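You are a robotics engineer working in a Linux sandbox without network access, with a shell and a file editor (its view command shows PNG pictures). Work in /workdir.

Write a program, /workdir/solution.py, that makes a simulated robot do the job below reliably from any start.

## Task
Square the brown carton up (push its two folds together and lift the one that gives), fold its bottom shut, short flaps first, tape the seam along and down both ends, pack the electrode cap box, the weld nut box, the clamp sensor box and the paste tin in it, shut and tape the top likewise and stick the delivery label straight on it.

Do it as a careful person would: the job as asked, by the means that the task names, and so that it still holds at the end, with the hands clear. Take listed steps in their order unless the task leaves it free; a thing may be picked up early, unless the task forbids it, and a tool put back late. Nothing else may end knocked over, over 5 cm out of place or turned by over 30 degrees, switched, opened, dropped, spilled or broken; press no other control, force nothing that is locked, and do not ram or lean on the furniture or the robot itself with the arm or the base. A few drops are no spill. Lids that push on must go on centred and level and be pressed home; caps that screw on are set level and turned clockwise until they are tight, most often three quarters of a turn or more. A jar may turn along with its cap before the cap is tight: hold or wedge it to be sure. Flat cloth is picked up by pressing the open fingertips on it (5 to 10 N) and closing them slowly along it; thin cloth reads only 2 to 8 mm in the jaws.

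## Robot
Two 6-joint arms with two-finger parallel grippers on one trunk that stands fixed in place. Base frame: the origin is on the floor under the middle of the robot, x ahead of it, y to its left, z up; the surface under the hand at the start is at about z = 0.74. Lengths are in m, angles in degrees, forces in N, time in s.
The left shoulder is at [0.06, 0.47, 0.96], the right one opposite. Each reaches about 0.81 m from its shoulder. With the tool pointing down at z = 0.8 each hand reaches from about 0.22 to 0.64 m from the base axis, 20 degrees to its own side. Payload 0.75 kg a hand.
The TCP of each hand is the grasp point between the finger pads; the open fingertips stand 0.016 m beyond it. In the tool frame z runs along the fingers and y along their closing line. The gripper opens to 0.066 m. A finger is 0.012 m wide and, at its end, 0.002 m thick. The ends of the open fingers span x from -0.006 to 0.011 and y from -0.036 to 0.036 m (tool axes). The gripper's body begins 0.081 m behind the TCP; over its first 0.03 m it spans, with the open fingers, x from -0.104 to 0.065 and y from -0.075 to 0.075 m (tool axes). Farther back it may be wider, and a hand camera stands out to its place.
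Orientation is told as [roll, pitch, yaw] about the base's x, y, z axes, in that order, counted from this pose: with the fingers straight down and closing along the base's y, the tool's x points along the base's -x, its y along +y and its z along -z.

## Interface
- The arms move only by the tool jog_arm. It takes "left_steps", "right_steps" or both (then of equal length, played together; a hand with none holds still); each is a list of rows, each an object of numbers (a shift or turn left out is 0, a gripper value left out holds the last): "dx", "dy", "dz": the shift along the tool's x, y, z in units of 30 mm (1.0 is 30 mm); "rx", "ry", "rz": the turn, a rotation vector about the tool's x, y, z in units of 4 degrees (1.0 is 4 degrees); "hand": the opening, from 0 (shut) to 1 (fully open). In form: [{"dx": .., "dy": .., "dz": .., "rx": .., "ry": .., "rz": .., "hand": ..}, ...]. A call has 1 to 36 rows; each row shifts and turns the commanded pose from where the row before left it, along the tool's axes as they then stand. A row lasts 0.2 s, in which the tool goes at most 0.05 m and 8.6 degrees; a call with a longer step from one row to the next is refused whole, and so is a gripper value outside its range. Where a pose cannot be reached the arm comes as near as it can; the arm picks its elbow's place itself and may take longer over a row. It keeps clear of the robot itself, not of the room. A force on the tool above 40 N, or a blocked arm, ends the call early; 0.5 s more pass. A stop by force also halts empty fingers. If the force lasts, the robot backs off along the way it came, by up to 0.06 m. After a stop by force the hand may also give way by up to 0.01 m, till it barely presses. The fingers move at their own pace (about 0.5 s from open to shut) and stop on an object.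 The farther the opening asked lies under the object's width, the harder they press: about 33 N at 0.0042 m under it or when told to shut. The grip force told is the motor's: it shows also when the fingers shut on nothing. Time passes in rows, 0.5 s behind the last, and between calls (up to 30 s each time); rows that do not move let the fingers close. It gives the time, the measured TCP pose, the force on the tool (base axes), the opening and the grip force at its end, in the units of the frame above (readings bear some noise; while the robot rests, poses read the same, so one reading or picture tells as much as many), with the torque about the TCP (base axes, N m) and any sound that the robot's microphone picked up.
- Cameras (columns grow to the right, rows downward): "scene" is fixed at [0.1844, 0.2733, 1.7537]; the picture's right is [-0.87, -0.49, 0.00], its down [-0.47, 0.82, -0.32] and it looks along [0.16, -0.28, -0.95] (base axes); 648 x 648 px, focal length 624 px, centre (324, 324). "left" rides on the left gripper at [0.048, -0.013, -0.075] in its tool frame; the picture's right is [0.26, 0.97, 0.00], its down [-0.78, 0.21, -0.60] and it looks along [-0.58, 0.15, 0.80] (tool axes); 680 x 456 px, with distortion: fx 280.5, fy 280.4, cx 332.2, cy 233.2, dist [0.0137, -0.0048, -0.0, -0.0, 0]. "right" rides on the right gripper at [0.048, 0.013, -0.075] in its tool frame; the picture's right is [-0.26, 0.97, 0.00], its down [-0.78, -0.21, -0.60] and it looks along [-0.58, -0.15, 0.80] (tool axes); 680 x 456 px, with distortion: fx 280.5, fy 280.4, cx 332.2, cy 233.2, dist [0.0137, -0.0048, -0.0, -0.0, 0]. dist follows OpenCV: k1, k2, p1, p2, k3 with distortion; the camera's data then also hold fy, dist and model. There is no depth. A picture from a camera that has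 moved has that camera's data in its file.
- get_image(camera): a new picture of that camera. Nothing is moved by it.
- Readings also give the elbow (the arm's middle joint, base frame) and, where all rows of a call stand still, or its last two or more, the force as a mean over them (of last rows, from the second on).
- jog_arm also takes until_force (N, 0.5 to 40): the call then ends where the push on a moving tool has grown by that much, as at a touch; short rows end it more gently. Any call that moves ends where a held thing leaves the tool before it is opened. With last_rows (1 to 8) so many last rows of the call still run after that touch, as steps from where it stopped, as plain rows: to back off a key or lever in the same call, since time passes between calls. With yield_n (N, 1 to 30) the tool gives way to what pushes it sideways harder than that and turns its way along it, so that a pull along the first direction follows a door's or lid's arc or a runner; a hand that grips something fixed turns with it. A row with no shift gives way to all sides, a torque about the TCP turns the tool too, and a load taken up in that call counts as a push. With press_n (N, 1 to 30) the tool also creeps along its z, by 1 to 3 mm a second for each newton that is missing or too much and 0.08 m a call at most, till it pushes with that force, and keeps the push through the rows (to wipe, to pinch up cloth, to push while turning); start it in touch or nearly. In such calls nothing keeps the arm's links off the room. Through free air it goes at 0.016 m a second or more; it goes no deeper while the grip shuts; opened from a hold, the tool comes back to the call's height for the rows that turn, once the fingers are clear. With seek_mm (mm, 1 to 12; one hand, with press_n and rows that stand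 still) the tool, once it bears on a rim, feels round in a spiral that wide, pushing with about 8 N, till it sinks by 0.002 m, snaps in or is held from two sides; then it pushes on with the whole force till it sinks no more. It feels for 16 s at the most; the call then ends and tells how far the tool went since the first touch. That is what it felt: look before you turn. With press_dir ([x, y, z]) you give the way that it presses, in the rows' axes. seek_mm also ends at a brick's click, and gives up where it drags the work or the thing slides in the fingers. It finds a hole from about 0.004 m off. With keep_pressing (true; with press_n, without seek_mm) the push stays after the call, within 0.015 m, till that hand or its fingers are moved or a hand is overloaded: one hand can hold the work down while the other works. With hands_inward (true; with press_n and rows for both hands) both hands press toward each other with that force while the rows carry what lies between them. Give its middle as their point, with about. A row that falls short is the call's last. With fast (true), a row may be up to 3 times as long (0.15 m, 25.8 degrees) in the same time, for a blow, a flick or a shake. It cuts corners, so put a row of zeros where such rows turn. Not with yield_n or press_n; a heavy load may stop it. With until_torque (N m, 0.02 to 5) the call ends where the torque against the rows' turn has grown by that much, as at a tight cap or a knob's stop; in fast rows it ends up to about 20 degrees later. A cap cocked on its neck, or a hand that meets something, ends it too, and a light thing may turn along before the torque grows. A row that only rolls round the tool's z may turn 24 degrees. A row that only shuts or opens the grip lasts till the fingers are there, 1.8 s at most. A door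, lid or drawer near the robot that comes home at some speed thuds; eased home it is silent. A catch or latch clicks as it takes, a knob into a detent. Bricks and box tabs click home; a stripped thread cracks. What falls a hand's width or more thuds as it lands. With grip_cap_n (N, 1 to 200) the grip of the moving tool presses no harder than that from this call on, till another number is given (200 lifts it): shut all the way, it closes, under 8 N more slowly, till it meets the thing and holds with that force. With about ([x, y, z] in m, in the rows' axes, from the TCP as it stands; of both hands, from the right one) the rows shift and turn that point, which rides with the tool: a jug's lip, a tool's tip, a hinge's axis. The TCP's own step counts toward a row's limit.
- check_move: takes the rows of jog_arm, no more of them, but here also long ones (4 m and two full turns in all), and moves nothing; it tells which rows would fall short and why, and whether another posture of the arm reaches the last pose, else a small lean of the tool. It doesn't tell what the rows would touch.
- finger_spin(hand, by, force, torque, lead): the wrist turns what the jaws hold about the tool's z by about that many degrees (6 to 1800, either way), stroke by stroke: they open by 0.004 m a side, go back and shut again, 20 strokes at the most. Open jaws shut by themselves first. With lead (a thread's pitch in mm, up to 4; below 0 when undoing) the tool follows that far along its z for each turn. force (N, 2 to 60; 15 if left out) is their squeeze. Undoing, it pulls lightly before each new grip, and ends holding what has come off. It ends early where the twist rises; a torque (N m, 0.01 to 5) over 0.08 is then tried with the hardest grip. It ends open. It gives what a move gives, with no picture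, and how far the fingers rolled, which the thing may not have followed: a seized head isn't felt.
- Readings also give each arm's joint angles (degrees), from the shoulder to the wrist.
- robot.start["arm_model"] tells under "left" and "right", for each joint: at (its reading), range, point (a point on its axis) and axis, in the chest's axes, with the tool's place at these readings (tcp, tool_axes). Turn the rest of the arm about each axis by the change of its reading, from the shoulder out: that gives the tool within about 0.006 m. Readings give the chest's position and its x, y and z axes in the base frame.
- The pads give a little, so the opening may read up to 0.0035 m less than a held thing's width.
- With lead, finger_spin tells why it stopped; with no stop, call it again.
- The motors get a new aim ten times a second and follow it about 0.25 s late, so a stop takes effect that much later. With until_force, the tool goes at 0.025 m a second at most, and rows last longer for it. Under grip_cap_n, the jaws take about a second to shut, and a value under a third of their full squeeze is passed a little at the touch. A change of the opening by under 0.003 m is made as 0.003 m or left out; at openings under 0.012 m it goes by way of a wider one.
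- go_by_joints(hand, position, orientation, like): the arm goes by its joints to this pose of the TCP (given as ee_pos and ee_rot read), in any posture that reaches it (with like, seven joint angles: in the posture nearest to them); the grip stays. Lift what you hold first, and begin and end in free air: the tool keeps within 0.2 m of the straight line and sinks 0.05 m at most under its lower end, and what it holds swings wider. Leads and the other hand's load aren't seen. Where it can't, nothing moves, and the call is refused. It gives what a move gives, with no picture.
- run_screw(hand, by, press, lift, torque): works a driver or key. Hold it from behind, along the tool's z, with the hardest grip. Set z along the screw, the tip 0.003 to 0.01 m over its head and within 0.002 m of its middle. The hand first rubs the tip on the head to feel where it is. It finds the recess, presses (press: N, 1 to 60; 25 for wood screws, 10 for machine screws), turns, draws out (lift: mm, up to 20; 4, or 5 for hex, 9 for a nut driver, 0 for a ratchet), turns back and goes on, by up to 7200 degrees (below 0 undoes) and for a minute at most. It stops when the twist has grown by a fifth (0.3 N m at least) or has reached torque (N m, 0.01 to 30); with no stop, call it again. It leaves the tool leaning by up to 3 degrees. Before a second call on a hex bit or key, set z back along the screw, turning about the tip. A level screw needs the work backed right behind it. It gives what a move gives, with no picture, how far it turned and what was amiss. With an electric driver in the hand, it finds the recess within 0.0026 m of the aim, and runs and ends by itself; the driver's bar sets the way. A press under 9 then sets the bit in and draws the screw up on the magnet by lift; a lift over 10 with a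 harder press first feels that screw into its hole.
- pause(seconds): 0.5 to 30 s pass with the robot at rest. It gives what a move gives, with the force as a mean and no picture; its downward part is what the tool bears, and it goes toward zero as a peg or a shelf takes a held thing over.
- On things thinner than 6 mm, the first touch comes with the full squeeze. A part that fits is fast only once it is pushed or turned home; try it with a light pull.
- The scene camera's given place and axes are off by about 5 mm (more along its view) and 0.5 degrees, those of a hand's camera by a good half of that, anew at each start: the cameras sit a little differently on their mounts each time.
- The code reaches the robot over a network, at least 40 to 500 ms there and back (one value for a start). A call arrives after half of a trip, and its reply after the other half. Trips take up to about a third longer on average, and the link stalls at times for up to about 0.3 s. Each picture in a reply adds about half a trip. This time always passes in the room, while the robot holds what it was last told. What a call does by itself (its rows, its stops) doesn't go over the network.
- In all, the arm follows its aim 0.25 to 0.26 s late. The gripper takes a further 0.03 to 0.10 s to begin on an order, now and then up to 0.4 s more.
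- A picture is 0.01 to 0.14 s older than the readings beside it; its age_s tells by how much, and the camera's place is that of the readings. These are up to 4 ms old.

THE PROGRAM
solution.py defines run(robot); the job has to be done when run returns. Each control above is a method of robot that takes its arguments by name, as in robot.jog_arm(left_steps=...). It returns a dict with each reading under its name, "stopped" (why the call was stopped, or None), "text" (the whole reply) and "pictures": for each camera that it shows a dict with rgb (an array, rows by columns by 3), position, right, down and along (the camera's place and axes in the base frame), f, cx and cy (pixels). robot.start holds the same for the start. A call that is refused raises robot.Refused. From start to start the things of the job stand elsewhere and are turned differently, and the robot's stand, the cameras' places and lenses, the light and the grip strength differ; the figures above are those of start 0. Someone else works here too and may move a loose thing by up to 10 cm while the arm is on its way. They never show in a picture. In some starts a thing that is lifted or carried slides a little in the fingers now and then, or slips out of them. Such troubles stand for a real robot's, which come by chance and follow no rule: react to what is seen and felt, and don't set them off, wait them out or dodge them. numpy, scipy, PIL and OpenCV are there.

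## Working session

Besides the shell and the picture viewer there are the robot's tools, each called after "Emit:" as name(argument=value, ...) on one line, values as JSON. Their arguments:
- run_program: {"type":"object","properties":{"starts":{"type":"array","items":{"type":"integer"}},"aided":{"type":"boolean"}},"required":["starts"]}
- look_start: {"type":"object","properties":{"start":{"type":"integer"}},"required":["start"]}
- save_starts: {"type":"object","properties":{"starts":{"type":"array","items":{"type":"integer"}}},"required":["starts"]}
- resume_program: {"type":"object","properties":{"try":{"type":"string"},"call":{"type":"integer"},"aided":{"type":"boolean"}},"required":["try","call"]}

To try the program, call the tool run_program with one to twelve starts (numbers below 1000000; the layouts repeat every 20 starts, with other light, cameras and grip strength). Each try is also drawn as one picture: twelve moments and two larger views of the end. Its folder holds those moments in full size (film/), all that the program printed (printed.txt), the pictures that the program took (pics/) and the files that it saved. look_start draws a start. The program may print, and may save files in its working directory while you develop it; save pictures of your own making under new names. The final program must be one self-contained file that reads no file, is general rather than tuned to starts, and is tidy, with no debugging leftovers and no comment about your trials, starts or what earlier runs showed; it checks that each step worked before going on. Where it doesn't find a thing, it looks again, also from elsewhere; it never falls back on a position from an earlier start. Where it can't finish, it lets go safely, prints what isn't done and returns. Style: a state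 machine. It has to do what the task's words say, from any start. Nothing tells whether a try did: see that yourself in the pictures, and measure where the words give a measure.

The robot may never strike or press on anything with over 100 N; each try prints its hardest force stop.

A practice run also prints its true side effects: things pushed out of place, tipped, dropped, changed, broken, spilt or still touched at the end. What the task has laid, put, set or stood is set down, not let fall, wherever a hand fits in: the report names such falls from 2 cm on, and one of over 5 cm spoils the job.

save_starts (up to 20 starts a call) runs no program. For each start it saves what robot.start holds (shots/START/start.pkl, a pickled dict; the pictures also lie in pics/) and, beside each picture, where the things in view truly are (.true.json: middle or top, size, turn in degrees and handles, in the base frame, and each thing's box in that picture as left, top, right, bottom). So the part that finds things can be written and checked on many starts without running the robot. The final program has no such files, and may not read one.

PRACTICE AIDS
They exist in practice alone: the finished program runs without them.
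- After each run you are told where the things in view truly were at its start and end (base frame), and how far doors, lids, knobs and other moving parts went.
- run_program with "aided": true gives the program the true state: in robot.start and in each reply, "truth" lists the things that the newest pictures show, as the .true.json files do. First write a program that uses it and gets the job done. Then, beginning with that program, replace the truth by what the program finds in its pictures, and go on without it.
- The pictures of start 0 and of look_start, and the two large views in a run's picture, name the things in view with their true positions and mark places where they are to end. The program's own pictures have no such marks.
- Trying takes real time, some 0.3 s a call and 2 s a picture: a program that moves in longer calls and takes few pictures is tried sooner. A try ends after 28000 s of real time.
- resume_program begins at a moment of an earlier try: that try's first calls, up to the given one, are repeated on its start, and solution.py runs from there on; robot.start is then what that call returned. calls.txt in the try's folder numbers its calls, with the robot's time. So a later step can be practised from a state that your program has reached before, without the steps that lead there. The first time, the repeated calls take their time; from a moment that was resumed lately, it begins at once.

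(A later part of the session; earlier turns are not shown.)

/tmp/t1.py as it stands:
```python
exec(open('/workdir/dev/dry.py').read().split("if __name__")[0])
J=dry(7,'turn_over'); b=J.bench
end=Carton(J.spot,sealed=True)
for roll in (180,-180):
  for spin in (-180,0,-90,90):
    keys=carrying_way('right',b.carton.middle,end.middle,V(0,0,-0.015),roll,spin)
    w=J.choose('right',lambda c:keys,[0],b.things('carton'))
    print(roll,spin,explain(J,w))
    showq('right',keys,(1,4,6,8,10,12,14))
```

```bash
cd /workdir; cat src/40_fit.py; cat dev/t3.py; cat dev/pv.py
```

```text
# ---------------------------------------------------------------- fitting shapes to pictures

TABLE_MIDDLE = vec(0.42, -0.1)
HUES = {"card": vec(0.18, -0.19), "orange": vec(0.42, -0.36), "green": vec(-0.4, -0.16), "blue": vec(-0.35, 0.38),
        "yellow": vec(0.1, -0.55), "red": vec(0.85, 0.05), "tape": vec(0.4, -0.7)}


def tones(view):
    """Logarithms of red over green, blue over green and green for each pixel."""
    red, green, blue = cv2.split(np.log(cv2.GaussianBlur(view.rgb.astype(np.float32), (0, 0), 0.7) + 2))
    return np.dstack([red - green, blue - green, green])


def table_tone(views):
    """The tone in which a camera shows the bare table."""
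    places = np.mgrid[0.2:0.62:0.015, -0.7:0.55:0.015, TABLE:TABLE + 1].reshape(3, -1).T
    seen = []
    for view in views:
        pixels = view.pixels(places)
        columns, rows = pixels[view.shows(pixels) & (view.depths(places) > 0.05)].round().astype(int).T
        seen.append(tones(view)[rows, columns])
    seen = np.vstack(seen)
    seen = seen[seen[:, 2] > np.percentile(seen[:, 2], 90) - 0.5]
    tone = np.median(seen, 0)
    for radius in (0.12, 0.06, 0.04):
        tone = np.median(seen[np.linalg.norm(seen[:, :2] - tone[:2], axis=1) < radius], 0)
    return tone


def likeness(view, colour):
    """For each pixel: 1 where it has that colour, -1 where it has not, 0 where a dark part of the robot may hide it."""
    if colour not in view.maps:
        tone = tones(view) - view.table
        chroma, light = tone[..., :2], tone[..., 2]
        dark = (light < -0.6) & (chroma[..., 1] > -0.07) & (np.abs(chroma[..., 0]) < 0.2) | (light < -2.0)
        if colour == "white":
            table = np.exp(view.table[2] + vec(view.table[0], 0, view.table[1]))
            level = (view.rgb / table).astype(np.float32)
            like = np.clip(5 * (np.minimum(level[..., 2], 1.15 * level[..., 0]) - 1.15), -5, 1.5)
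        elif colour == "gun":
            like = np.maximum(likeness(view, "red"), likeness(view, "tape"))
            like[(chroma[..., 0] > 0.4) & (chroma[..., 1] < 0.1)] = 1
        else:
            hue = HUES[colour]
            along, across = chroma @ hue / (hue @ hue), np.abs(chroma @ vec(-hue[1], hue[0])) / (hue @ hue)
            least = 0.7 if colour == "orange" else 0.5
            like = np.clip((along - least) / 0.25, -1, np.clip((0.2 + 0.25 * along - across) / 0.06, -1, 1))
            like[dark | (along > 2.6) & (colour == "card")] = 0
        view.maps[colour] = like.astype(np.float32)
    return view.maps[colour]


def sample(image, pixels):
    pixels = pixels.astype(np.float32)
    return cv2.remap(image, pixels[..., 0], pixels[..., 1], cv2.INTER_LINEAR)


def silhouette(pieces, size):
    """A mask of the convex hulls of some sets of pixels."""
    mask = np.zeros(size[::-1], np.uint8)
    for pixels in pieces:
        cv2.fillConvexPoly(mask, cv2.convexHull(np.round(16 * np.clip(pixels, -1e4, 1e4)).astype(np.int32)), 1, shift=4)
    return mask


def coverage(view, colour, pieces):
    """The area of some convex pieces that shows in a colour, less the area that does not."""
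    mask = silhouette([view.pixels(piece) for piece in pieces if view.depths(piece).min() > 0.02], view.size)
    return float((likeness(view, colour) * mask).sum() * (view.depths(np.vstack(pieces)).mean() / view.focal[0]) ** 2)


def search(view, colour, shape, around, radius, yaws, border=None, cell=0.0025):
    """The best match of a level shape within `radius` of a place: (x, y, yaw) and its merit, 1 at the most.

    The shape has `colour` inside, and round it another one or, if given, that of `border`.
    """
    base = np.vstack(shape(vec(*around[:2], 0)))
    height = base[:, 2].mean()

    def footprint(points):
        rays = points - view.pose.p
        return ((view.pose.p + rays * (height - view.pose.p[2]) / rays[:, 2:])[:, :2] - around[:2]) / cell

    if view.pose.p[2] < base[:, 2].max() + max(0.05, np.ptp(base[:, 2])):
        return None, -np.inf
    half = int(1.1 * np.linalg.norm(footprint(base), axis=1).max()) + 7
    steps = np.arange(-half - int(radius / cell), half + int(radius / cell) + 1) * cell
    ground = np.stack([*np.meshgrid(around[0] + steps, around[1] + steps), np.full((len(steps),) * 2, height)], -1)
    pixels = np.where(view.depths(ground)[..., None] > 0.03, view.pixels(ground), -9)
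    within = sample(likeness(view, colour), pixels)
    if colour == "white":
        within = np.clip(cv2.morphologyEx(within, cv2.MORPH_CLOSE, np.ones((3, 3))), -1, 1)
    beside = -within if border is None else sample(likeness(view, border), pixels)
    best = (None, -np.inf)
    for yaw in yaws:
        inside = silhouette([footprint(piece) + half for piece in shape(vec(*around[:2], yaw))], (2 * half + 1,) * 2)
        ring = cv2.dilate(inside, np.ones((9, 9) if border is None else (5, 5))) - inside
        merits = sum(cv2.matchTemplate(image, (part / (2 * part.sum())).astype(np.float32), cv2.TM_CCORR)
                     for image, part in ((within, inside), (beside, ring)))
        _, merit, _, (column, row) = cv2.minMaxLoc(merits)
        if merit > best[1]:
            best = (vec(*ground[row + half, column + half, :2], yaw), merit)
    return best


def outline(view, pieces):
    """Points on the outline of some convex pieces, as mixtures of their corners, and the outward normals there."""
    first = np.cumsum([0] + [len(piece) for piece in pieces])
    ahead = [i for i, piece in enumerate(pieces) if view.depths(piece).min() > 0.02]
    corners = view.pixels(np.vstack(pieces))
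    mixtures, normals = [np.zeros((0, first[-1]))], [np.zeros((0, 2))]
    for i in ahead:
        hull = first[i] + cv2.convexHull(corners[first[i]:first[i + 1]].astype(np.float32), returnPoints=False).ravel()
        for a, b in zip(hull, np.roll(hull, -1)):
            edge = corners[b] - corners[a]
            count = min(int(norm(edge) / 4 + 0.6), 60)
            mixture = np.zeros((count, first[-1]))
            mixture[:, b] = (np.arange(count) + 0.5) / max(count, 1)
            mixture[:, a] = 1 - mixture[:, b]
            mixtures.append(mixture)
            normals.append(np.tile(vec(edge[1], -edge[0]) / max(norm(edge), 1e-9), (count, 1)))
    mixtures, normals = np.vstack(mixtures), np.vstack(normals)
    pixels = view.pixels(mixtures @ np.vstack(pieces))
    mixtures, normals, pixels = (part[view.shows(pixels, 8)] for part in (mixtures, normals, pixels))
    if len(pixels):
        mask = silhouette([corners[first[i]:first[i + 1]] for i in ahead], view.size)
        free = ~sample(mask, pixels[:, None] + normals[:, None] * vec(2, 4, 6)[:, None]).any(1)
        mixtures, normals = mixtures[free], normals[free]
    return mixtures, normals


def edge_offsets(like, pixels, normals, reach):
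    """How far along each normal the nearest strong step from 1 to -1 lies, and whether there is one."""
    steps = np.arange(-np.ceil(reach.max()) - 4, np.ceil(reach.max()) + 4.1, 0.5)
    profiles = sample(like, pixels[:, None] + normals[:, None] * steps[:, None])
    kernel = np.r_[np.ones(5), 0, -np.ones(5)] / 5
    drops = cv2.filter2D(profiles, -1, kernel[None].astype(np.float32))
    peaks = (drops >= np.roll(drops, 1, 1)) & (drops >= np.roll(drops, -1, 1)) & (drops > 1.1)
    peaks &= np.abs(steps) <= reach[:, None]
    best = np.argmax(peaks * (drops + 1 - np.abs(steps) / reach[:, None]), 1)
    near = np.maximum(drops - 0.8 * drops[np.arange(len(best)), best, None], 0) * (np.abs(steps - steps[best, None]) < 2)
    return (near * steps).sum(1) / np.maximum(near.sum(1), 1e-9), peaks.any(1)


def fit(views, colour, shape, guess, spread, reach=0.015):
    """Adjust a shape's values till its outline lies on the edges in the views.

    `shape(values)` gives convex pieces as arrays of corners; `spread` tells how far each value may be off.
    Gives the values and, for each view, the share of the unhidden outline that agrees.
    """
    guess, spread = np.array(guess, float), np.array(spread, float)
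    change, shares = np.zeros(len(guess)), np.zeros(len(views))
    for limit in np.geomspace(reach, 0.003, 6):
        values = guess + spread * change
        pieces = shape(values)
        corners = np.vstack(pieces)
        moved = [np.vstack(shape(values + 0.01 * step)) for step in np.diag(spread)]
        slopes, misses = [np.zeros((0, len(guess)))], [np.zeros(0)]
        for i, view in enumerate(views):
            mixtures, normals = outline(view, pieces)
            shares[i] = 0
            if len(normals) < 8:
                continue
            like = likeness(view, colour)
            pixels = view.pixels(mixtures @ corners)
            scale = view.depths(mixtures @ corners) / view.focal[0]
            offsets, found = edge_offsets(like, pixels, normals, np.maximum(limit / scale, 2))
            sides = sample(like, pixels[:, None] + normals[:, None] * vec(-3, 3)[:, None])
            shares[i] = found.sum() / max(np.sum(found | (np.abs(sides).min(1) > 0.3)), len(found) / 3)
            if shares[i] > 0.4:
                slope = [((view.pixels(mixtures @ shifted) - pixels) * normals).sum(1) for shifted in moved]
                slopes.append((100 * np.array(slope) * scale).T[found])
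                misses.append((offsets * scale)[found])
        slopes, misses, step = np.vstack(slopes), np.concatenate(misses), np.zeros(len(guess))
        for _ in range(6):
            weights = 1 / (0.002 ** 2 + (limit / 4) ** 2) / (1 + ((misses - slopes @ step) / (limit / 3)) ** 2)
            step = np.linalg.solve(slopes.T * weights @ slopes + np.eye(len(guess)), slopes.T * weights @ misses - change)
        change += step
    return guess + spread * change, shares


def locate(views, colour, shape, known, yaws, least, border=None, reach=0.006):
    """(x, y, yaw) of a level shape, at the place that the views bear out best; None if they do not show it.

    A shape with a `known` place is looked for there first, and then round about it.
    """
    if known is not None:
        place, shares = fit(views, colour, shape, known, (0.01, 0.01, 8), reach)
        if shares.max() > 0.8:
            return place
    best = (0.6, None)
    for view in views:
        guess, merit = search(view, colour, shape, *((TABLE_MIDDLE, 0.6) if known is None else (known, 0.22)), yaws, border)
        if merit > least / 2:
            guess, merit = search(view, colour, shape, guess, np.ptp(np.vstack(shape(guess)), axis=0).max() / 2, yaws, border)
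        if merit > least:
            place, shares = fit(views, colour, shape, guess, (0.01, 0.01, 8), reach)
            best = max(best, (shares[shares > 0.55].sum(), place), key=lambda found: found[0])
        if best[0] > 0.75 * min(len(views), 4):
            break
    return best[1]
exec(open('/workdir/dev/t1.py').read().split("if __name__")[0])
def load(f):
    vs,c,d,T,arms,gun=pickle.load(open(f,'rb'))
    for v in vs: v.rgb=cv2.imdecode(v.rgb,1)
    b=Bench(None,None); b.carton,b.doubts,b.gun=c,d,gun
    return b,vs,T,arms
if __name__=='__main__':
  for f in sys.argv[1:]:
    b,vs,T,arms=load(f); c=b.carton
    ok=b.find_carton(vs); print(f.split('/')[-2][4:],ok,np.round((b.carton.place-c.place)*(1000,1000,1),1),b.carton.flaps.round())
import sys
exec(open('/workdir/dev/t3.py').read().split("if __name__=='__main__':\n  for")[0])
from PIL import Image
ims=[]
for a in sys.argv[1:]:
    f,_,idx=a.partition(':')
    b,vs,T,arms=load('/workdir/runs/'+f+'.pkl')
    for i in (map(int,idx) if idx else range(len(vs))): ims.append(vs[i].rgb)
M=np.zeros((456*((len(ims)+1)//2),1360,3),np.uint8)
for k,im in enumerate(ims):
    if im.shape[0]>456: im=im[100:556]
    M[k//2*456:k//2*456+456,k%2*680:k%2*680+im.shape[1]]=im
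Image.fromarray(M).save('/workdir/v/a.png')
```

```bash
cd /workdir; sed -n 1,400p src/70_job.py
```

```text
# ---------------------------------------------------------------- the job

SURVEY = np.array([[56, 26, 78, -25, 60, 126], [44, 22, 81, -11, 56, -91], [73, 31, 92, -69, 67, -109], [66, -30, 118, -33, 70, -22],
                   [-36, 7, 134, 63, 90, -38], [-23, 12, 101, 63, 96, 27], [-27, -15, 150, 82, 60, 138]], float)
UNSEEN = [span((0.1, 0.8), (-0.8, 0.8), (TABLE, 0.83)), span((0.5, 0.85), (-0.7, 0.7), (TABLE, 0.88)),
          span((0.58, 0.85), (-0.7, 0.7), (TABLE, 1.03)), BACK_WALL]
WORK_SPOTS = {False: [vec(x, y, yaw) for x in (0.375, 0.355) for yaw in (13, 16) for y in (-0.195, -0.175, -0.16, -0.21)],
              True: [vec(x, y, yaw) for x in (0.39, 0.375, 0.36) for yaw in (19, 22, 16) for y in (-0.195, -0.18, -0.165, -0.21)]}
FOLDING_DRIFT = {False: vec(-0.015, -0.005, 0), True: vec(-0.01, -0.002, -4)}
BACK_FLAP_SLANTS = (20, 10, 30)
RETRIES = 5
TAKE_UP = {"square": "clear", "fold_long": "fold_short", "fetch_gun": "check_tape", "seat_gun": "check_tape", "tape": "check_tape",
           "return_gun": "check_tape", "lay_label": "press_label"}
GUN_ASIDE = gun_resting((0.34, -0.66, 0))
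ASIDE = sorted(((x, y) for x in np.arange(0.24, 0.5, 0.04) for y in np.arange(0.08, 0.5, 0.04)), key=lambda place: norm(place - vec(0.26, 0.1)))
BETWEEN_HANDS = sorted(((x, y) for x in np.arange(0.22, 0.33, 0.02) for y in np.arange(0, 0.1, 0.015)), key=lambda place: norm(place - vec(0.25, 0.04)))
UPRIGHT = [(0, 0)]
SLANTED = [(0, 0), (20, 0), (-20, 0), (40, 0), (-40, 0), (0, 15), (0, -15), (25, 15), (-25, 15), (25, -15), (-25, -15), (55, 0), (-55, 0)]


def held_gun(grip, droops=()):
    """The tape gun as a load, with the room that it takes if its head sinks in the fingers by these angles."""
    parts = [part.moved(grip @ Pose(R=turn(-droop * Y)) @ grip.inverse()) for droop in (0, *droops) for part in GUN_PARTS]
    return Load("tape gun", grip, 0.02, parts, GUN_MASS, GUN_CENTRE, ROLLER)


def held_item(item, grip):
    return Load(item, grip, item.size[1], [item.solid(Pose())], 0.1)


def held_label(grip):
    return Load("label", grip, 0, [span((LABEL_PINCH[0], LABEL_SIZE[0] / 2), (-0.038, 0.038), (-0.01, 0))])


class Job(Hands):
    """The state machine: each state looks, acts, and names the state that checks its work and goes on."""

    def __init__(self, robot):
        super().__init__(robot)
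        self.to_do = ["square the carton up", "shut and tape the bottom", *(f"pack the {item}" for item in self.bench.items),
                      "shut and tape the top", "stick the label on straight"]
        self.failures, self.failed_state, self.shifted = Counter(), None, Counter()
        self.holding = self.pressing = self.gun_home = None
        self.spots, self.fallen, self.rise = {}, [], 0.0065

    # ------------------------------------------------------------ getting ready

    def survey(self):
        """Look over the bench with both hands, calibrate arms and cameras, and find all things."""
        arms, bench, views = self.arms, self.bench, []
        arms.travel("left", PARK, UNSEEN)
        aside = vec(5, -3, 0, 0, -4, 25) * (0, 1, -1)[self.failures["survey"] % 3]
        for side in ("right", "left"):
            for q in SURVEY + aside:
                arms.travel(side, q, UNSEEN, margin=0.04)
                views.insert(0, bench.picture(side))
            arms.travel(side, PARK, UNSEEN)
        views.insert(0, bench.picture("scene"))
        spots = bench.calibrate(views)
        found = {"leaflet": bench.find_leaflet(spots), "carton": bench.find_flat_carton(views), "tape gun": bench.find_gun(views),
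                 "label": bench.find_label(views), **{item.name: bench.find_item(item, views) for item in bench.items}}
        for name in found:
            if not found[name]:
                raise Failed(f"the {name} is not to be seen")
        return "clear"

    def clear(self):
        """Move aside any item that lies where the carton or the hands have to go."""
        bench = self.bench
        for sealed in {False, True} - set(self.spots):
            self.spots[sealed] = self.choose_spot(sealed)
        needed = [span((-0.125, 0.3), (-0.16, 0.175), (0, 0.3)).moved(level((x, y, TABLE), yaw)) for x, y, yaw in self.spots.values()]
        if bench.carton.lying:
            ajar = bench.carton.opened(bench.carton.underside(), max(bench.carton.spread, 15))
            ways = self.opening_ways("items", "gun", carton=ajar) + self.opening_ways("items", "gun")
            squared = bench.carton.opened(ways[0].choice[0], 90)
            needed += bench.carton.solids() + bench.carton.opened(ways[0].choice[0], 135).solids()
            needed += [solid for way in ways for q in way.path or () for solid in self.arms[way.side].solids(q, 0)]
            with_gun = self.opening_ways("items"), self.opening_ways("items", carton=ajar), self.standing_ways(squared, "items")
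            if not self.gun_home and min(right.merit for _, right in with_gun) < 0.4:
                self.take_gun()
                self.put_gun(GUN_ASIDE + min(0, bench.carton.place[1] + 0.24) * Y)
        needed = Crowd(needed)
        for item in sorted(self.loose_items(), key=lambda item: -item.pose.p[1]):
            if needed.distance(item.solid().skin(0.015)) < 0.01 and self.shifted[item] < 3:
                self.shifted[item] += 1
                places = [place for place in ASIDE if needed.distance(drum((*place, TABLE + 0.02), 0.055, 0.04)) > 0.014]
                self.move_item(item, left=self.free_places(item, places), right=self.free_places(item, BETWEEN_HANDS))
                return "clear"
        return "square" if bench.carton.lying else "fold_short"

    def choose_spot(self, sealed):
        """The place for the carton, on its top or on its bottom, at which both hands and what they hold reach all of it best."""
        fixed = self.bench.things("carton", "items", "gun")

        def merits(spot):
            standing, shut = Carton(spot, sealed=sealed), Carton(spot + FOLDING_DRIFT[sealed], sealed=sealed, flaps=[90] * 4)
            yield Crowd(fixed).distance(np.vstack(standing.pieces())) / 0.04
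            taping = self.taping(shut, GUN_GRIP, fixed)
            yield taping.merit
            yield self.steadying(shut, fixed, (taping.path or [])[-25:]).merit
            yield least_merit(self.short_flap_ways(standing, fixed))
            yield self.choose("right", lambda slant: back_flap_way(standing, slant), BACK_FLAP_SLANTS, fixed).merit
            if sealed:
                yield least_merit(self.turning_ways(Carton(self.spots[False], flaps=[90] * 4), standing, "items", "gun"))
                yield least_merit(self.label_ways(shut, "items"))

        best = (-np.inf, WORK_SPOTS[sealed][0])
        for spot in WORK_SPOTS[sealed]:
            worst = 1
            for merit in merits(spot):
                worst = min(worst, merit)
                if worst <= best[0]:
                    break
            best = max(best, (worst, spot), key=lambda option: option[0])
            if best[0] > 0.4:
                break
        return best[1]

    def loose_items(self):
        return [item for item in self.bench.items if item.pose]

    # ------------------------------------------------------------ the carton

    def look_at_carton(self):
        self.look_round("carton", self.bench.find_carton, self.bench.carton.middle.p, "left", "right")
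        return self.bench.carton

    def approach_carton(self, plan):
        bench = self.bench
        find = bench.find_flat_carton if bench.carton.spread == FLAT else bench.find_carton
        return self.approach("carton", find, lambda: bench.carton.middle, plan)

    def opening_ways(self, *without, carton=None):
        carton, things = carton or self.bench.carton, self.bench.things("carton", *without)
        x, y, yaw = place_of(carton.underside())
        goals = [level((np.clip(x, 0.34, far), np.clip(y - 0.03, -0.24, aside), TABLE), np.clip(yaw, -5, 12))
                 for aside in (-0.19, -0.21, -0.17) for far in (0.38, 0.35)]

        def right_way(choice):
            return opening_way("right", carton, *choice, rise=self.rise) + ([] if carton.is_flat() else creasing_way(*choice))

        def ways(goal):
            places = (-0.01, -0.03, 0.015)
            left = [(goal, slant, along, lean) for lean in (40, 33) for slant in (0, 15, 30, -15) for along in places]
            right = [(goal, slant, along) for slant in (0, 15, 30, 40) for along in places]
            return [self.choose("left", lambda choice: opening_way("left", carton, *choice), left, things, good=0.6),
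                    self.choose("right", right_way, right, things)]

        return first_good(map(ways, goals[:1] if carton.is_flat() else goals), least_merit, 0.6)

    def feel_table(self, way):
        """Lower a hand from just over the table till it is held up; gives its way, shifted to the height felt."""
        arm = self.arms[way.side]
        start = arm.goal
        if not self.arms.sink(way.side, 0.012, 0.002):
            raise Failed(f"the {way.side} hand does not meet the table")
        return way.moved(Pose(((arm.pose.p - start.p)[2] + SKIMMING) * Z))

    def square(self):
        """Open the carton into a tube and crease it so that it stays square. A flat one is first only eased open."""
        arms, bench = self.arms, self.bench

        def slack():
            return norm(arms.left.pose(FINGERTIP) - arms.right.pose(FINGERTIP)) - norm(arms.left.goal(FINGERTIP) - arms.right.goal(FINGERTIP))

        left, right = self.approach_carton(self.opening_ways)
        flat, first_opening = bench.carton, len(left.stages) > 4
        self.follow(left, right)
        left, right = self.feel_table(left), self.feel_table(right) if first_opening else right
        back_down = {way.side: way.stages[0][::-1] for way in (left, right)}
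        goal = flat.underside() if first_opening else left.choice[0]
        bench.expect(flat.opened(goal, 15 if first_opening else 90), flat, flat.opened(goal, 40))
        self.follow(left, right)
        squeezed = slack()
        self.follow(left, right)
        print('   slack %.1f'%(1000*(slack()-squeezed)))
        if slack() < squeezed - 0.008:
            self.rise -= 0.0011
        if slack() > squeezed + 0.007:
            self.rise += 0.0008
            arms.follow(**back_down)
            bench.expect(flat.opened(flat.underside(), FLAT), flat.opened(flat.underside(), 15))
            raise Failed("the fold does not give")
        self.follow(left, right)
        if first_opening:
            arms.wait(8)
            self.follow(left, right)
            self.look_at_carton()
            if bench.carton.is_flat():
                raise Failed("the carton has fallen flat again")
            return "square"
        bench.expect(bench.carton, bench.carton.opened(bench.carton.underside(), 62), flat)
        self.follow(right)
        self.shift("left", vec(0, 0.03, 0.004))
        self.shift("left", vec(-0.02, 0.08, 0.1))
        self.follow(right)
        arms.wait(20)
        self.follow(right)
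        return "stand"

    def carrying_ways(self, start, end, roll, contacts, *without):
        """Both hands' ways to carry the carton, rolling it by so much, till it stands as `end` does."""
        def ways(contact):
            spins = {"left": (70, 40, 0, 110, 180), "right": (-90, -80, -70, 90) if roll == 90 else (roll, 0)}
            return [self.choose(side, lambda spin: carrying_way(side, start.middle, end.middle, vec(*contact), roll, spin),
                                spins[side], self.bench.things("carton", *without)) for side in SIDES]

        return first_good(map(ways, contacts), least_merit, 0.6)

    def standing_ways(self, carton, *without):
        return self.carrying_ways(carton, Carton(self.spots[False]), 90, [(-0.02, 0, 0.025), (-0.02, 0, 0.04), (0, 0, 0.025)], *without)

    def carry(self, plan, end):
        both = self.approach_carton(plan)
        self.bench.expect(end, self.bench.carton)
        self.follow(*both)

    def stand(self):
        """Stand the squared carton on its top flaps, so that its bottom is up."""
        carton = self.look_at_carton()
        if not carton.lying:
            return "fold_short"
        if abs(carton.spread - 90) > 9:
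            return self.note_failure("square", "the carton has sprung back")
        self.tick("square the carton up")
        self.carry(lambda: self.standing_ways(self.bench.carton), Carton(self.spots[False], spread=carton.spread))
        return "fold_short"

    def turning_ways(self, start, end, *without):
        return self.carrying_ways(start, end, -180, [(0, 0, -0.015), (0, 0, -0.03), (0, 0, 0)], *without)

    def keep_at_spot(self):
        """Carry the standing carton back to its spot if it has strayed from there."""
        carton = self.bench.carton
        end = carton.changed(place=self.spots[carton.sealed])
        x, y, yaw = carton.place - end.place

        def plan():
            return self.carrying_ways(self.bench.carton, end, 0, [(0, 0, 0.025), (0, 0, 0.01)])

        if (np.hypot(x, y) > 0.03 or not -6 < yaw < 9) and least_merit(plan()) > 0.1:
            self.carry(plan, end)
            self.look_at_carton()

    def short_flap_ways(self, carton, things):
        return [self.choose(side, lambda bearing: short_flap_way(side, carton, SIDES[side] * bearing), (0, 5, 10, 15), things) for side in SIDES]

    def fold_short(self):
        """Fold both short flaps in and the front flap over them; the left hand stays there."""
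        bench = self.bench
        if self.look_at_carton().lying:
            return "stand"
        self.keep_at_spot()
        self.holding, right = self.approach_carton(lambda: self.short_flap_ways(bench.carton, bench.things("carton")))
        bench.expect(bench.carton.changed(flaps=(73, 89, bench.carton.flaps[2], 92)), bench.carton)
        self.follow(self.holding, right)
        self.follow(right)
        self.look_round("carton", bench.find_carton, bench.carton.middle.p, "right")
        if not bench.carton.short_flaps_in() or bench.carton.flaps[0] < 45:
            raise Failed("the short flaps have sprung up")
        return "fold_long"

    def fold_long(self):
        """Fold both long flaps down; the left hand stays on them."""
        arms, bench = self.arms, self.bench

        def approach(side, way, choices):
            return self.approach_carton(lambda: [self.choose(side, lambda choice: way(bench.carton, choice), choices, bench.things("carton"))])[0]

        back = approach("right", back_flap_way, BACK_FLAP_SLANTS)
        self.follow(back)
        arms.grip("right", 0)
        if not 0.001 < arms.right.width < 0.009:
            raise Failed("the right hand has missed the back flap")
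        bench.expect(bench.carton.changed(flaps=(43, 89, 74, 89)))
        self.follow(back)
        self.follow(self.holding)
        front = approach("left", front_flap_way, (42, 35, 50))
        bench.expect(*(bench.carton.changed(flaps=(front, 90, back, 90)) for front in (90, 43) for back in (90, 42)))
        for way in (front, back, front):
            self.follow(way)
        self.look_round("carton", bench.find_carton, bench.carton.middle.p, "right")
        if bench.carton.flaps.min() < 75:
            raise Failed("the long flaps are not shut")
        self.pressing = arms.left.key
        return "fetch_gun"

    def hold_shut(self):
        """Press on the long flaps again, which some tape keeps down already."""
        bench = self.bench
        self.keep_at_spot()
        self.follow(*self.approach_carton(lambda: [self.choose("left", lambda tilt: holding_way(bench.carton, tilt), (42, 35, 50), bench.things("carton"))]))
        self.pressing = self.arms.left.key
        return "fetch_gun"

    # ------------------------------------------------------------ taping

    def gun_way(self, gun, opening, grips):
        """The right hand's way down to the gun, or down with it; the jaws may meet its handle somewhat askew."""
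        def way(choice):
            grip, twist = choice
            return lowering_way(gun @ Pose(grip.p, turn(twist * Z) @ grip.R), opening, 0.08 if opening else 0.14)

        choices = [(grip, twist) for grip in grips for twist in (0, 5, -5, 10, -10, 15, -15, 20, -20)]
        return self.choose("right", way, choices, self.bench.things("gun"), good=0.35)

    def take_gun(self):
        arms, bench = self.arms, self.bench
        self.look_round("tape gun", bench.find_gun, bench.gun(0.05, 0, 0), "right")
        way, = self.approach("tape gun", bench.find_gun, lambda: bench.gun,
                             lambda: [self.gun_way(bench.gun, 0.046, (GUN_GRIP, GUN_GRIP_REVERSED))])
        self.follow(way)
        arms.grip("right", 0)
        if not 0.014 < arms.right.width < 0.028:
            raise Failed("the right hand has missed the tape gun")
        self.gun_home, bench.gun, arms.right.load = self.gun_home or bench.gun, None, held_gun(way.choice[0], GUN_DROOPS)
        self.shift("right", 0.14 * Z)

    def put_gun(self, place):
        arms = self.arms
        grip = min((GUN_GRIP, GUN_GRIP_REVERSED), key=lambda grip: grip.gap(arms.right.load.grip)[1])
        arms.right.load = held_gun(grip, GUN_DROOPS)
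        way = self.gun_way(place, None, [grip])
        self.enter(way)
        self.follow(way)
        arms.grip("right", 0.046)
        self.bench.gun, arms.right.load = arms.right.goal @ grip.inverse(), NOTHING
        self.shift("right", 0.08 * Z)

    def fetch_gun(self):
        """Take the tape gun; if it can only be had the wrong way round, lay it where it can be taken properly."""
        self.take_gun()
        if self.arms.right.load.grip is GUN_GRIP:
            return "seat_gun"
        self.put_gun(GUN_ASIDE)
        return "fetch_gun"

    def see_grip(self, views):
        """Find how the tape gun sits in the hand; gives the angle by which its head has sunk."""
        grip = self.bench.find_grip(views, GUN_GRIP)
        if not grip:
            raise Failed("the tape gun is not to be seen in the hand")
        self.arms.right.load = held_gun(grip)
        return rotvec((GUN_GRIP.inverse() @ grip).R)[1]

    def seat_gun(self):
        """A weak grip lets the gun's head sink. Then hang it from the fingers and ease them, so that it swings back."""
        arms, bench = self.arms, self.bench
        self.enter(self.choose("right", lambda place: [[Key(gun_over(bench.carton, *place, 0) @ GUN_GRIP)]],
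                               [(y, z) for y in (-0.2, -0.24, -0.16) for z in (0.1, 0.06, 0.14)], bench.things(), bend=-1))
        if self.see_grip(bench.pictures("right")) > 7:
            for force in (22, 12, 8):
                arms.grip("right", 0, force)
            for _ in range(3):
                droop = self.see_grip(bench.pictures("right"))
                if droop > 6:
                    arms.follow(right=[Key(arms.right.goal @ Pose(R=turn((3 - min(droop, 15)) * Y)))])
            arms.grip("right", 0)
        return "tape"

    def taping(self, carton, grip, things):
        """The gun's whole way over the carton."""
        choices = [(near, far, tip) for tip in (0, 10, -10) for far in (60, 56, 52) for near in (-50, -58, -43)]
        return self.choose("right", lambda choice: taping_way(carton, grip, *choice), choices, things, good=0.55, holding=held_gun(grip))

    def steadying(self, carton, things, gun_path):
        """The left hand's way to hold the carton while the right arm takes the gun along these joint angles."""
        gun = copy.copy(self.arms.right)
        gun.load = held_gun(GUN_GRIP) if gun.load is NOTHING else gun.load
        choices = [(across, bearing, tilt) for tilt in (74, 70) for bearing in (-30, -24, -37) for across in (0.066, 0.06)]
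        return self.choose("left", lambda choice: steadying_way(carton, *choice), choices,
                           things + [solid for q in gun_path for solid in gun.solids(q, gun.load.width)])

    def roll(self, way):
        """The gun's next stage; gives how far from its goal the roller has come to rest."""
        gun = self.arms.right
        self.follow(way)
        miss = gun.pose(gun.load.point) - gun.goal(gun.load.point)
        if norm(miss) > 0.025:
            raise Failed("the tape gun has caught on the carton")
        return miss

    def tape(self):
        """Run a strip up the right end, along the seam and down the left end."""
        arms, bench = self.arms, self.bench
        things = bench.things("carton")

        def enter():
            way = self.taping(bench.carton, arms.right.load.grip, things)
            if way.merit < 0.1:
                if self.taping(bench.carton, GUN_GRIP, things).merit < 0.1:
                    self.pressing = None
                raise Failed("the tape gun cannot reach round the carton")
            self.enter(way)
            return way

        enter()
```

```bash
cd /workdir; sed -n 400,731p src/70_job.py
```

```text
        enter()
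        views = bench.pictures("left", "right")
        if not bench.find_carton(views) or bench.carton.flaps.min() < 75:
            self.pressing = None
            raise Failed("the flaps are no longer held shut")
        carton = bench.carton = bench.carton.changed(flaps=[90] * 4)
        self.see_grip(views)
        way = enter()
        arms.sounds.clear()
        self.roll(way)
        if not arms.sounds["rip"]:
            raise Failed("no tape comes off the roll")
        self.roll(way)
        steady = self.steadying(carton, things, arms.right.line(arms.right.q, sum(way.stages, [])) or ())
        self.pressing = None
        self.shift("left", vec(0, 0.01, 0.03))
        self.enter(steady)
        self.follow(steady)
        along = carton.pose.R[:, 1]
        way = way.moved(Pose(self.roll(way) @ along * along))
        self.roll(way)
        self.roll(way)
        self.shift("left", 0.04 * Z)
        return "return_gun"

    def return_gun(self):
        """Lay the gun aside while it is still needed, and back in its place after that."""
        self.put_gun(self.gun_home if self.bench.carton.sealed else GUN_ASIDE)
        return "check_tape"

    def check_tape(self):
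        bench = self.bench
        carton = self.look_at_carton()
        if carton.flaps.min() < 80:
            return self.note_failure("fold_short", "the flaps have opened")
        for side, s in SIDES.items():
            self.watch(carton.pose(0, -s * HALF_LENGTH, 0.02), {side: carton.pose.R @ vec(0, -s * 0.2, 0.16)})
        bare = bench.untaped(bench.pictures("left", "right"))
        if bare:
            return self.note_failure("hold_shut", "there is no tape on the " + bare[0])
        self.tick("shut and tape the top" if carton.sealed else "shut and tape the bottom")
        return "peel_label" if carton.sealed else "turn_over"

    def turn_over(self):
        """Turn the carton onto its taped bottom."""
        if (self.look_at_carton() if self.bench.doubts else self.bench.carton).sealed:
            return "pack"
        end = Carton(self.spots[True], spread=180 - self.bench.carton.spread, sealed=True)
        self.carry(lambda: self.turning_ways(self.bench.carton, end), end)
        return "pack"

    # ------------------------------------------------------------ the items

    def approach_item(self, item, plan):
        return self.approach(item.name, lambda views: self.bench.find_item(item, views), lambda: item.pose, plan)[0]

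    def handling(self, side, item, tilts, onward):
        """The ways to take an item and to put it down, which `onward(side, load)` gives, for the grip that suits both."""
        things = self.bench.things(item)

        def ways(grip):
            taking = self.choose(side, lambda grip: lowering_way(item.pose @ grip, FULL_OPENING), [grip], things)
            return [taking, onward(side, held_item(item, grip)) if taking.merit > 0 else taking]

        grips = sorted(item.grips(tilts), key=lambda grip: sum(grip.gap(tried)[1] < 35 for tried in item.failed_grips))
        return first_good(map(ways, grips), least_merit, 0.5)

    def take(self, item, plan):
        """Grip an item and lift it; gives the hand and its load."""
        way = self.approach_item(item, lambda: plan()[:1])
        arm = self.arms[way.side]
        item.failed_grips.append(way.choice)
        self.follow(way)
        self.arms.grip(way.side, 0)
        if abs(arm.width - item.size[1]) > 0.008:
            raise Failed(f"the {way.side} hand has missed the {item.name}")
        arm.load = held_item(item, way.choice)
        item.pose = None
        self.shift(way.side, 0.08 * Z)
        item.failed_grips.pop()
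        return way.side, arm.load

    def put(self, way):
        """Set the item in the hand down at the end of the way, and leave it."""
        arm = self.arms[way.side]
        item, opening = arm.load.thing, min(arm.load.width + 0.012, FULL_OPENING)
        back = [Key(key.pose, opening, pace=0.012) for key in way.stages[0][-2::-1]]
        self.enter(way)
        self.arms.follow(**{way.side: way.stages[0][:-1]})
        self.arms.sink(way.side, LAST_STRETCH + 0.003, 0.003)
        self.arms.grip(way.side, opening)
        item.pose, arm.load = item.resting(place_of(arm.goal @ arm.load.grip.inverse())), NOTHING
        self.arms.follow(**{way.side: back})

    def free_places(self, item, places, suits=lambda pose: True):
        """The item's poses at the first of the places that are free and suit."""
        crowd = Crowd(self.bench.things(item) + FURNITURE[1:])
        poses = (item.resting((*place, yaw)) for place in places for yaw in range(0, 180, 30))
        return list(islice((pose for pose in poses if crowd.distance(item.solid(pose).skin(0.02)) > 0.025 and suits(pose)), 24))

    def setting(self, side, load, poses):
        flips = [pose @ level(0 * Z, flip) for pose in poses for flip in (0, 180)]
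        return self.choose(side, lambda pose: lowering_way(pose @ load.grip, None), flips, self.bench.things(load.thing), holding=load)

    def move_item(self, item, **poses):
        """Move an item, with the left hand if it can, to one of the poses given for that hand."""
        def setting(side, load):
            return self.setting(side, load, poses[side])

        self.put(setting(*self.take(item, lambda: first_good((self.handling(side, item, SLANTED, setting) for side in SIDES), least_merit, 0.4))))

    def put_aside(self, side):
        """Set the item in a hand down on a free part of the table."""
        load = self.arms[side].load
        self.put(self.setting(side, load, self.free_places(load.thing, ASIDE if side == "left" else BETWEEN_HANDS)))

    def packing(self, side, load):
        carton, item = self.bench.carton, load.thing
        choices = [(spin, lean) for lean in (5, 10, 0) for spin in np.arange(90, 450, 30 if item.round else 180)]
        return self.choose(side, lambda choice: packing_way(carton, item, load.grip, *choice), choices,
                           self.bench.things(item, "carton"), carton.changed(flaps=[-5] * 4).solids(), 0.5, load)

    def pack(self):
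        """Put the next item into the carton; the left hand first brings it into the right one's reach if need be."""
        bench = self.bench
        if not self.loose_items():
            return "fold_short"
        if not self.look_at_carton().sealed:
            return self.note_failure("turn_over", "the carton is not on its bottom")
        self.keep_at_spot()
        item = min(self.loose_items(), key=lambda item: norm(item.pose.p - shoulder("right")))

        def plan():
            return self.handling("right", item, UPRIGHT, self.packing)

        def suits(pose):
            return self.choose("right", lambda grip: lowering_way(pose @ grip, FULL_OPENING), item.grips(UPRIGHT), bench.things(item)).merit > 0.5

        if plan()[0].merit < 0.4:
            poses = self.free_places(item, BETWEEN_HANDS, suits)
            self.move_item(item, left=poses, right=poses)
        self.park("left")
        self.put(self.packing(*self.take(item, plan)))
        self.look_for(item)
        if item.pose:
            raise Failed(f"the {item} is not in the carton")
        return "pack"

    def look_for(self, item):
        """Find an item that has left the hand, and tick it off if it lies in the carton."""
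        bench = self.bench
        if not bench.find_item(item, bench.pictures("right")):
            self.watch(item.pose.p, {"right": 0.33 * Z})
            if not bench.find_item(item, bench.pictures("right")):
                self.look_round(item.name, lambda views: bench.find_item(item, views), item.pose.p, "left", "right")
        if bench.carton.sealed and np.all(np.abs(bench.carton.pose.inverse()(item.pose.p)) < (HALF_WIDTH, HALF_LENGTH, HALF_HEIGHT)):
            item.pose = None
            self.tick(f"pack the {item}")

    # ------------------------------------------------------------ the label

    def laying(self, carton, grip, *without):
        return self.choose("left", lambda pitch: laying_way(carton.label_place(), grip, pitch), (30, 35, 40),
                           self.bench.things("carton", "label", *without), carton.solids(), holding=held_label(grip))

    def label_ways(self, carton, *without):
        """The left hand's ways to peel the label off and to lay it on, for the pinch that suits both."""
        bench = self.bench
        things = bench.things("carton", "label", *without) + carton.solids()

        def ways(grip):
            peeling = self.choose("left", lambda pitch: peeling_way(bench.label, grip, pitch), (28, 35), things, good=0.1)
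            return [peeling, self.laying(carton, grip, *without) if peeling.merit > 0 else peeling]

        grips = [label_grip(skew, flip) for skew in (0, -15, 15, -30, 30, -45) for flip in (1, -1)]
        return first_good(map(ways, grips), least_merit, 0.5)

    def peel_label(self):
        """Peel the label off its feeder with the left hand."""
        arms, bench = self.arms, self.bench
        way, = self.approach("label", bench.find_label, lambda: bench.label, lambda: self.label_ways(bench.carton)[:1])
        self.follow(way)
        arms.grip("left", 0)
        grip = tipped(bench.label, way.choice).inverse() @ arms.left.goal
        arms.left.load = held_label(grip)
        self.follow(way)
        return "lay_label"

    def dabbing(self, label, stations, opening):
        return self.choose("right", lambda choice: dabbing_way(label, stations, opening, *choice),
                           [(tilt, spin) for tilt in (0, 10, 20, 30) for spin in (0, 180)],
                           self.bench.things("carton") + self.arms.left.solids()[:4])

    def lay_label(self):
        """See how the label sits in the hand, lay it on the carton, and hold it down while the left hand lets go."""
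        arms, bench = self.arms, self.bench
        self.enter(self.laying(bench.carton, arms.left.load.grip))
        self.watch(bench.carton.label_place().p, {"right": vec(0, -0.12, 0.2)})
        views = bench.pictures("right")
        grip = bench.find_label_grip(views, arms.left.load.grip)
        arms.left.load = held_label(grip) if grip else NOTHING
        if not grip:
            return self.note_failure("peel_label", "the label is not in the hand")
        if not bench.find_carton(views):
            self.look_round("carton", bench.find_carton, bench.carton.middle.p, "right")
        laying = self.laying(bench.carton, grip)
        self.enter(laying)
        self.follow(laying)
        self.follow(laying)
        arms.left.load, bench.label = NOTHING, None
        holding = self.dabbing(bench.carton.label_place(), (0.045, 0.02, -0.005), 0.04)
        arms.travel("right", holding.path[0], bench.things(), 0.04)
        for way in (holding, laying, holding):
            self.follow(way)
        return "press_label"

    def find_stuck_label(self):
        """The label's pose on the carton."""
        bench = self.bench
        for offset in (vec(0, -0.12, 0.2), vec(-0.1, -0.05, 0.25), vec(0.03, -0.2, 0.25)):
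            self.watch(bench.carton.label_place().p, {"right": offset})
            views = bench.pictures("right")
            label = bench.find_carton(views) and bench.find_stuck_label(views, bench.carton.label_place())
            if label:
                return label
        raise Failed("the label is not to be seen on the carton")

    def press_label(self):
        """Press the label on all over, and see that it is straight."""
        bench = self.bench
        self.park("left")
        label = self.find_stuck_label()
        for opening in (0, 0.056):
            way = self.dabbing(label, np.linspace(0.049, -0.049, 8), opening)
            self.enter(way)
            self.follow(way)
            self.follow(way)
        slant = wrap(place_of(self.find_stuck_label())[2] - place_of(bench.carton.label_place())[2], 180)
        print('   label slant', slant)
        if abs(slant) < 6:
            self.tick("stick the label on straight")
        return "tidy"

    def tidy(self):
        """See that the tape gun lies where it was."""
        bench = self.bench
        for _ in range(3 if self.gun_home else 0):
            self.look_round("tape gun", bench.find_gun, bench.gun(0.05, 0, 0), "right")
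            distance, angle = bench.gun.gap(self.gun_home)
            if distance < 0.025 and angle < 15:
                return "withdraw"
            self.take_gun()
            self.put_gun(self.gun_home)
        return "withdraw"

    def withdraw(self):
        for side in SIDES:
            self.with_room(lambda: self.park(side))

    # ------------------------------------------------------------ running

    def tick(self, step):
        if step in self.to_do:
            self.to_do.remove(step)
            self.failures.clear()

    def note_failure(self, state, reason):
        print(f"{state}: {reason}")
        self.failures[state] += 1
        self.failed_state = self.failed_state if state == "recover" else state
        return "recover" if self.failures[state] <= RETRIES else "give_up"

    def free_hands(self):
        """Find out what the hands still hold, and take them out of what they touch; a hand that holds the flaps shut stays."""
        arms = self.arms
        for side in SIDES:
            arm = arms[side]
            if arm.load is not NOTHING:
                with suppress(Failed):
                    arms.grip(side, 0)
                arms.wait(1.5)
            if arm.has_lost_load():
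                self.bench.dropped(arm.load.thing, arm.pose @ arm.load.grip.inverse())
                self.fallen += [arm.load.thing] * isinstance(arm.load.thing, Item)
                arm.load = NOTHING
        for side in ("left", "right"):
            arm = arms[side]
            if arm.load is NOTHING and arm.opening in (0, None) and arm.width < 0.06:
                arms.grip(side, arm.width + 0.01)
        if self.pressing:
            arms.follow(left=[self.pressing])
        self.back_off("right")
        if not self.pressing:
            self.back_off("left")

    def recover(self):
        """After a failure, get the hands free and name the state that takes the job up again."""
        self.free_hands()
        for side in SIDES:
            if isinstance(self.arms[side].load.thing, Item):
                self.put_aside(side)
        while self.fallen:
            self.look_for(self.fallen.pop())
        if self.arms.left.load.thing == "label":
            return "lay_label"
        if self.arms.right.load is not NOTHING:
            self.put_gun(GUN_ASIDE)
        return "fetch_gun" if self.pressing else TAKE_UP.get(self.failed_state, self.failed_state)

    def give_up(self):
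        """Let go of all, put the tape gun back and take the hands away, as far as that can be done."""
        self.pressing = None
        for state in ("recover", "tidy", "free_hands", "withdraw"):
            try:
                self.step(state)
            except Failed as failure:
                print(f"{state}: {failure}")

    def step(self, state):
        return getattr(self, state)()

    def run(self, state="survey"):
        while state:
            try:
                state = self.step(state)
            except Failed as failure:
                state = self.note_failure(state, failure)
        print("not done: " + ", ".join(self.to_do) if self.to_do else "done")


def run(robot):
    Job(robot).run()
```

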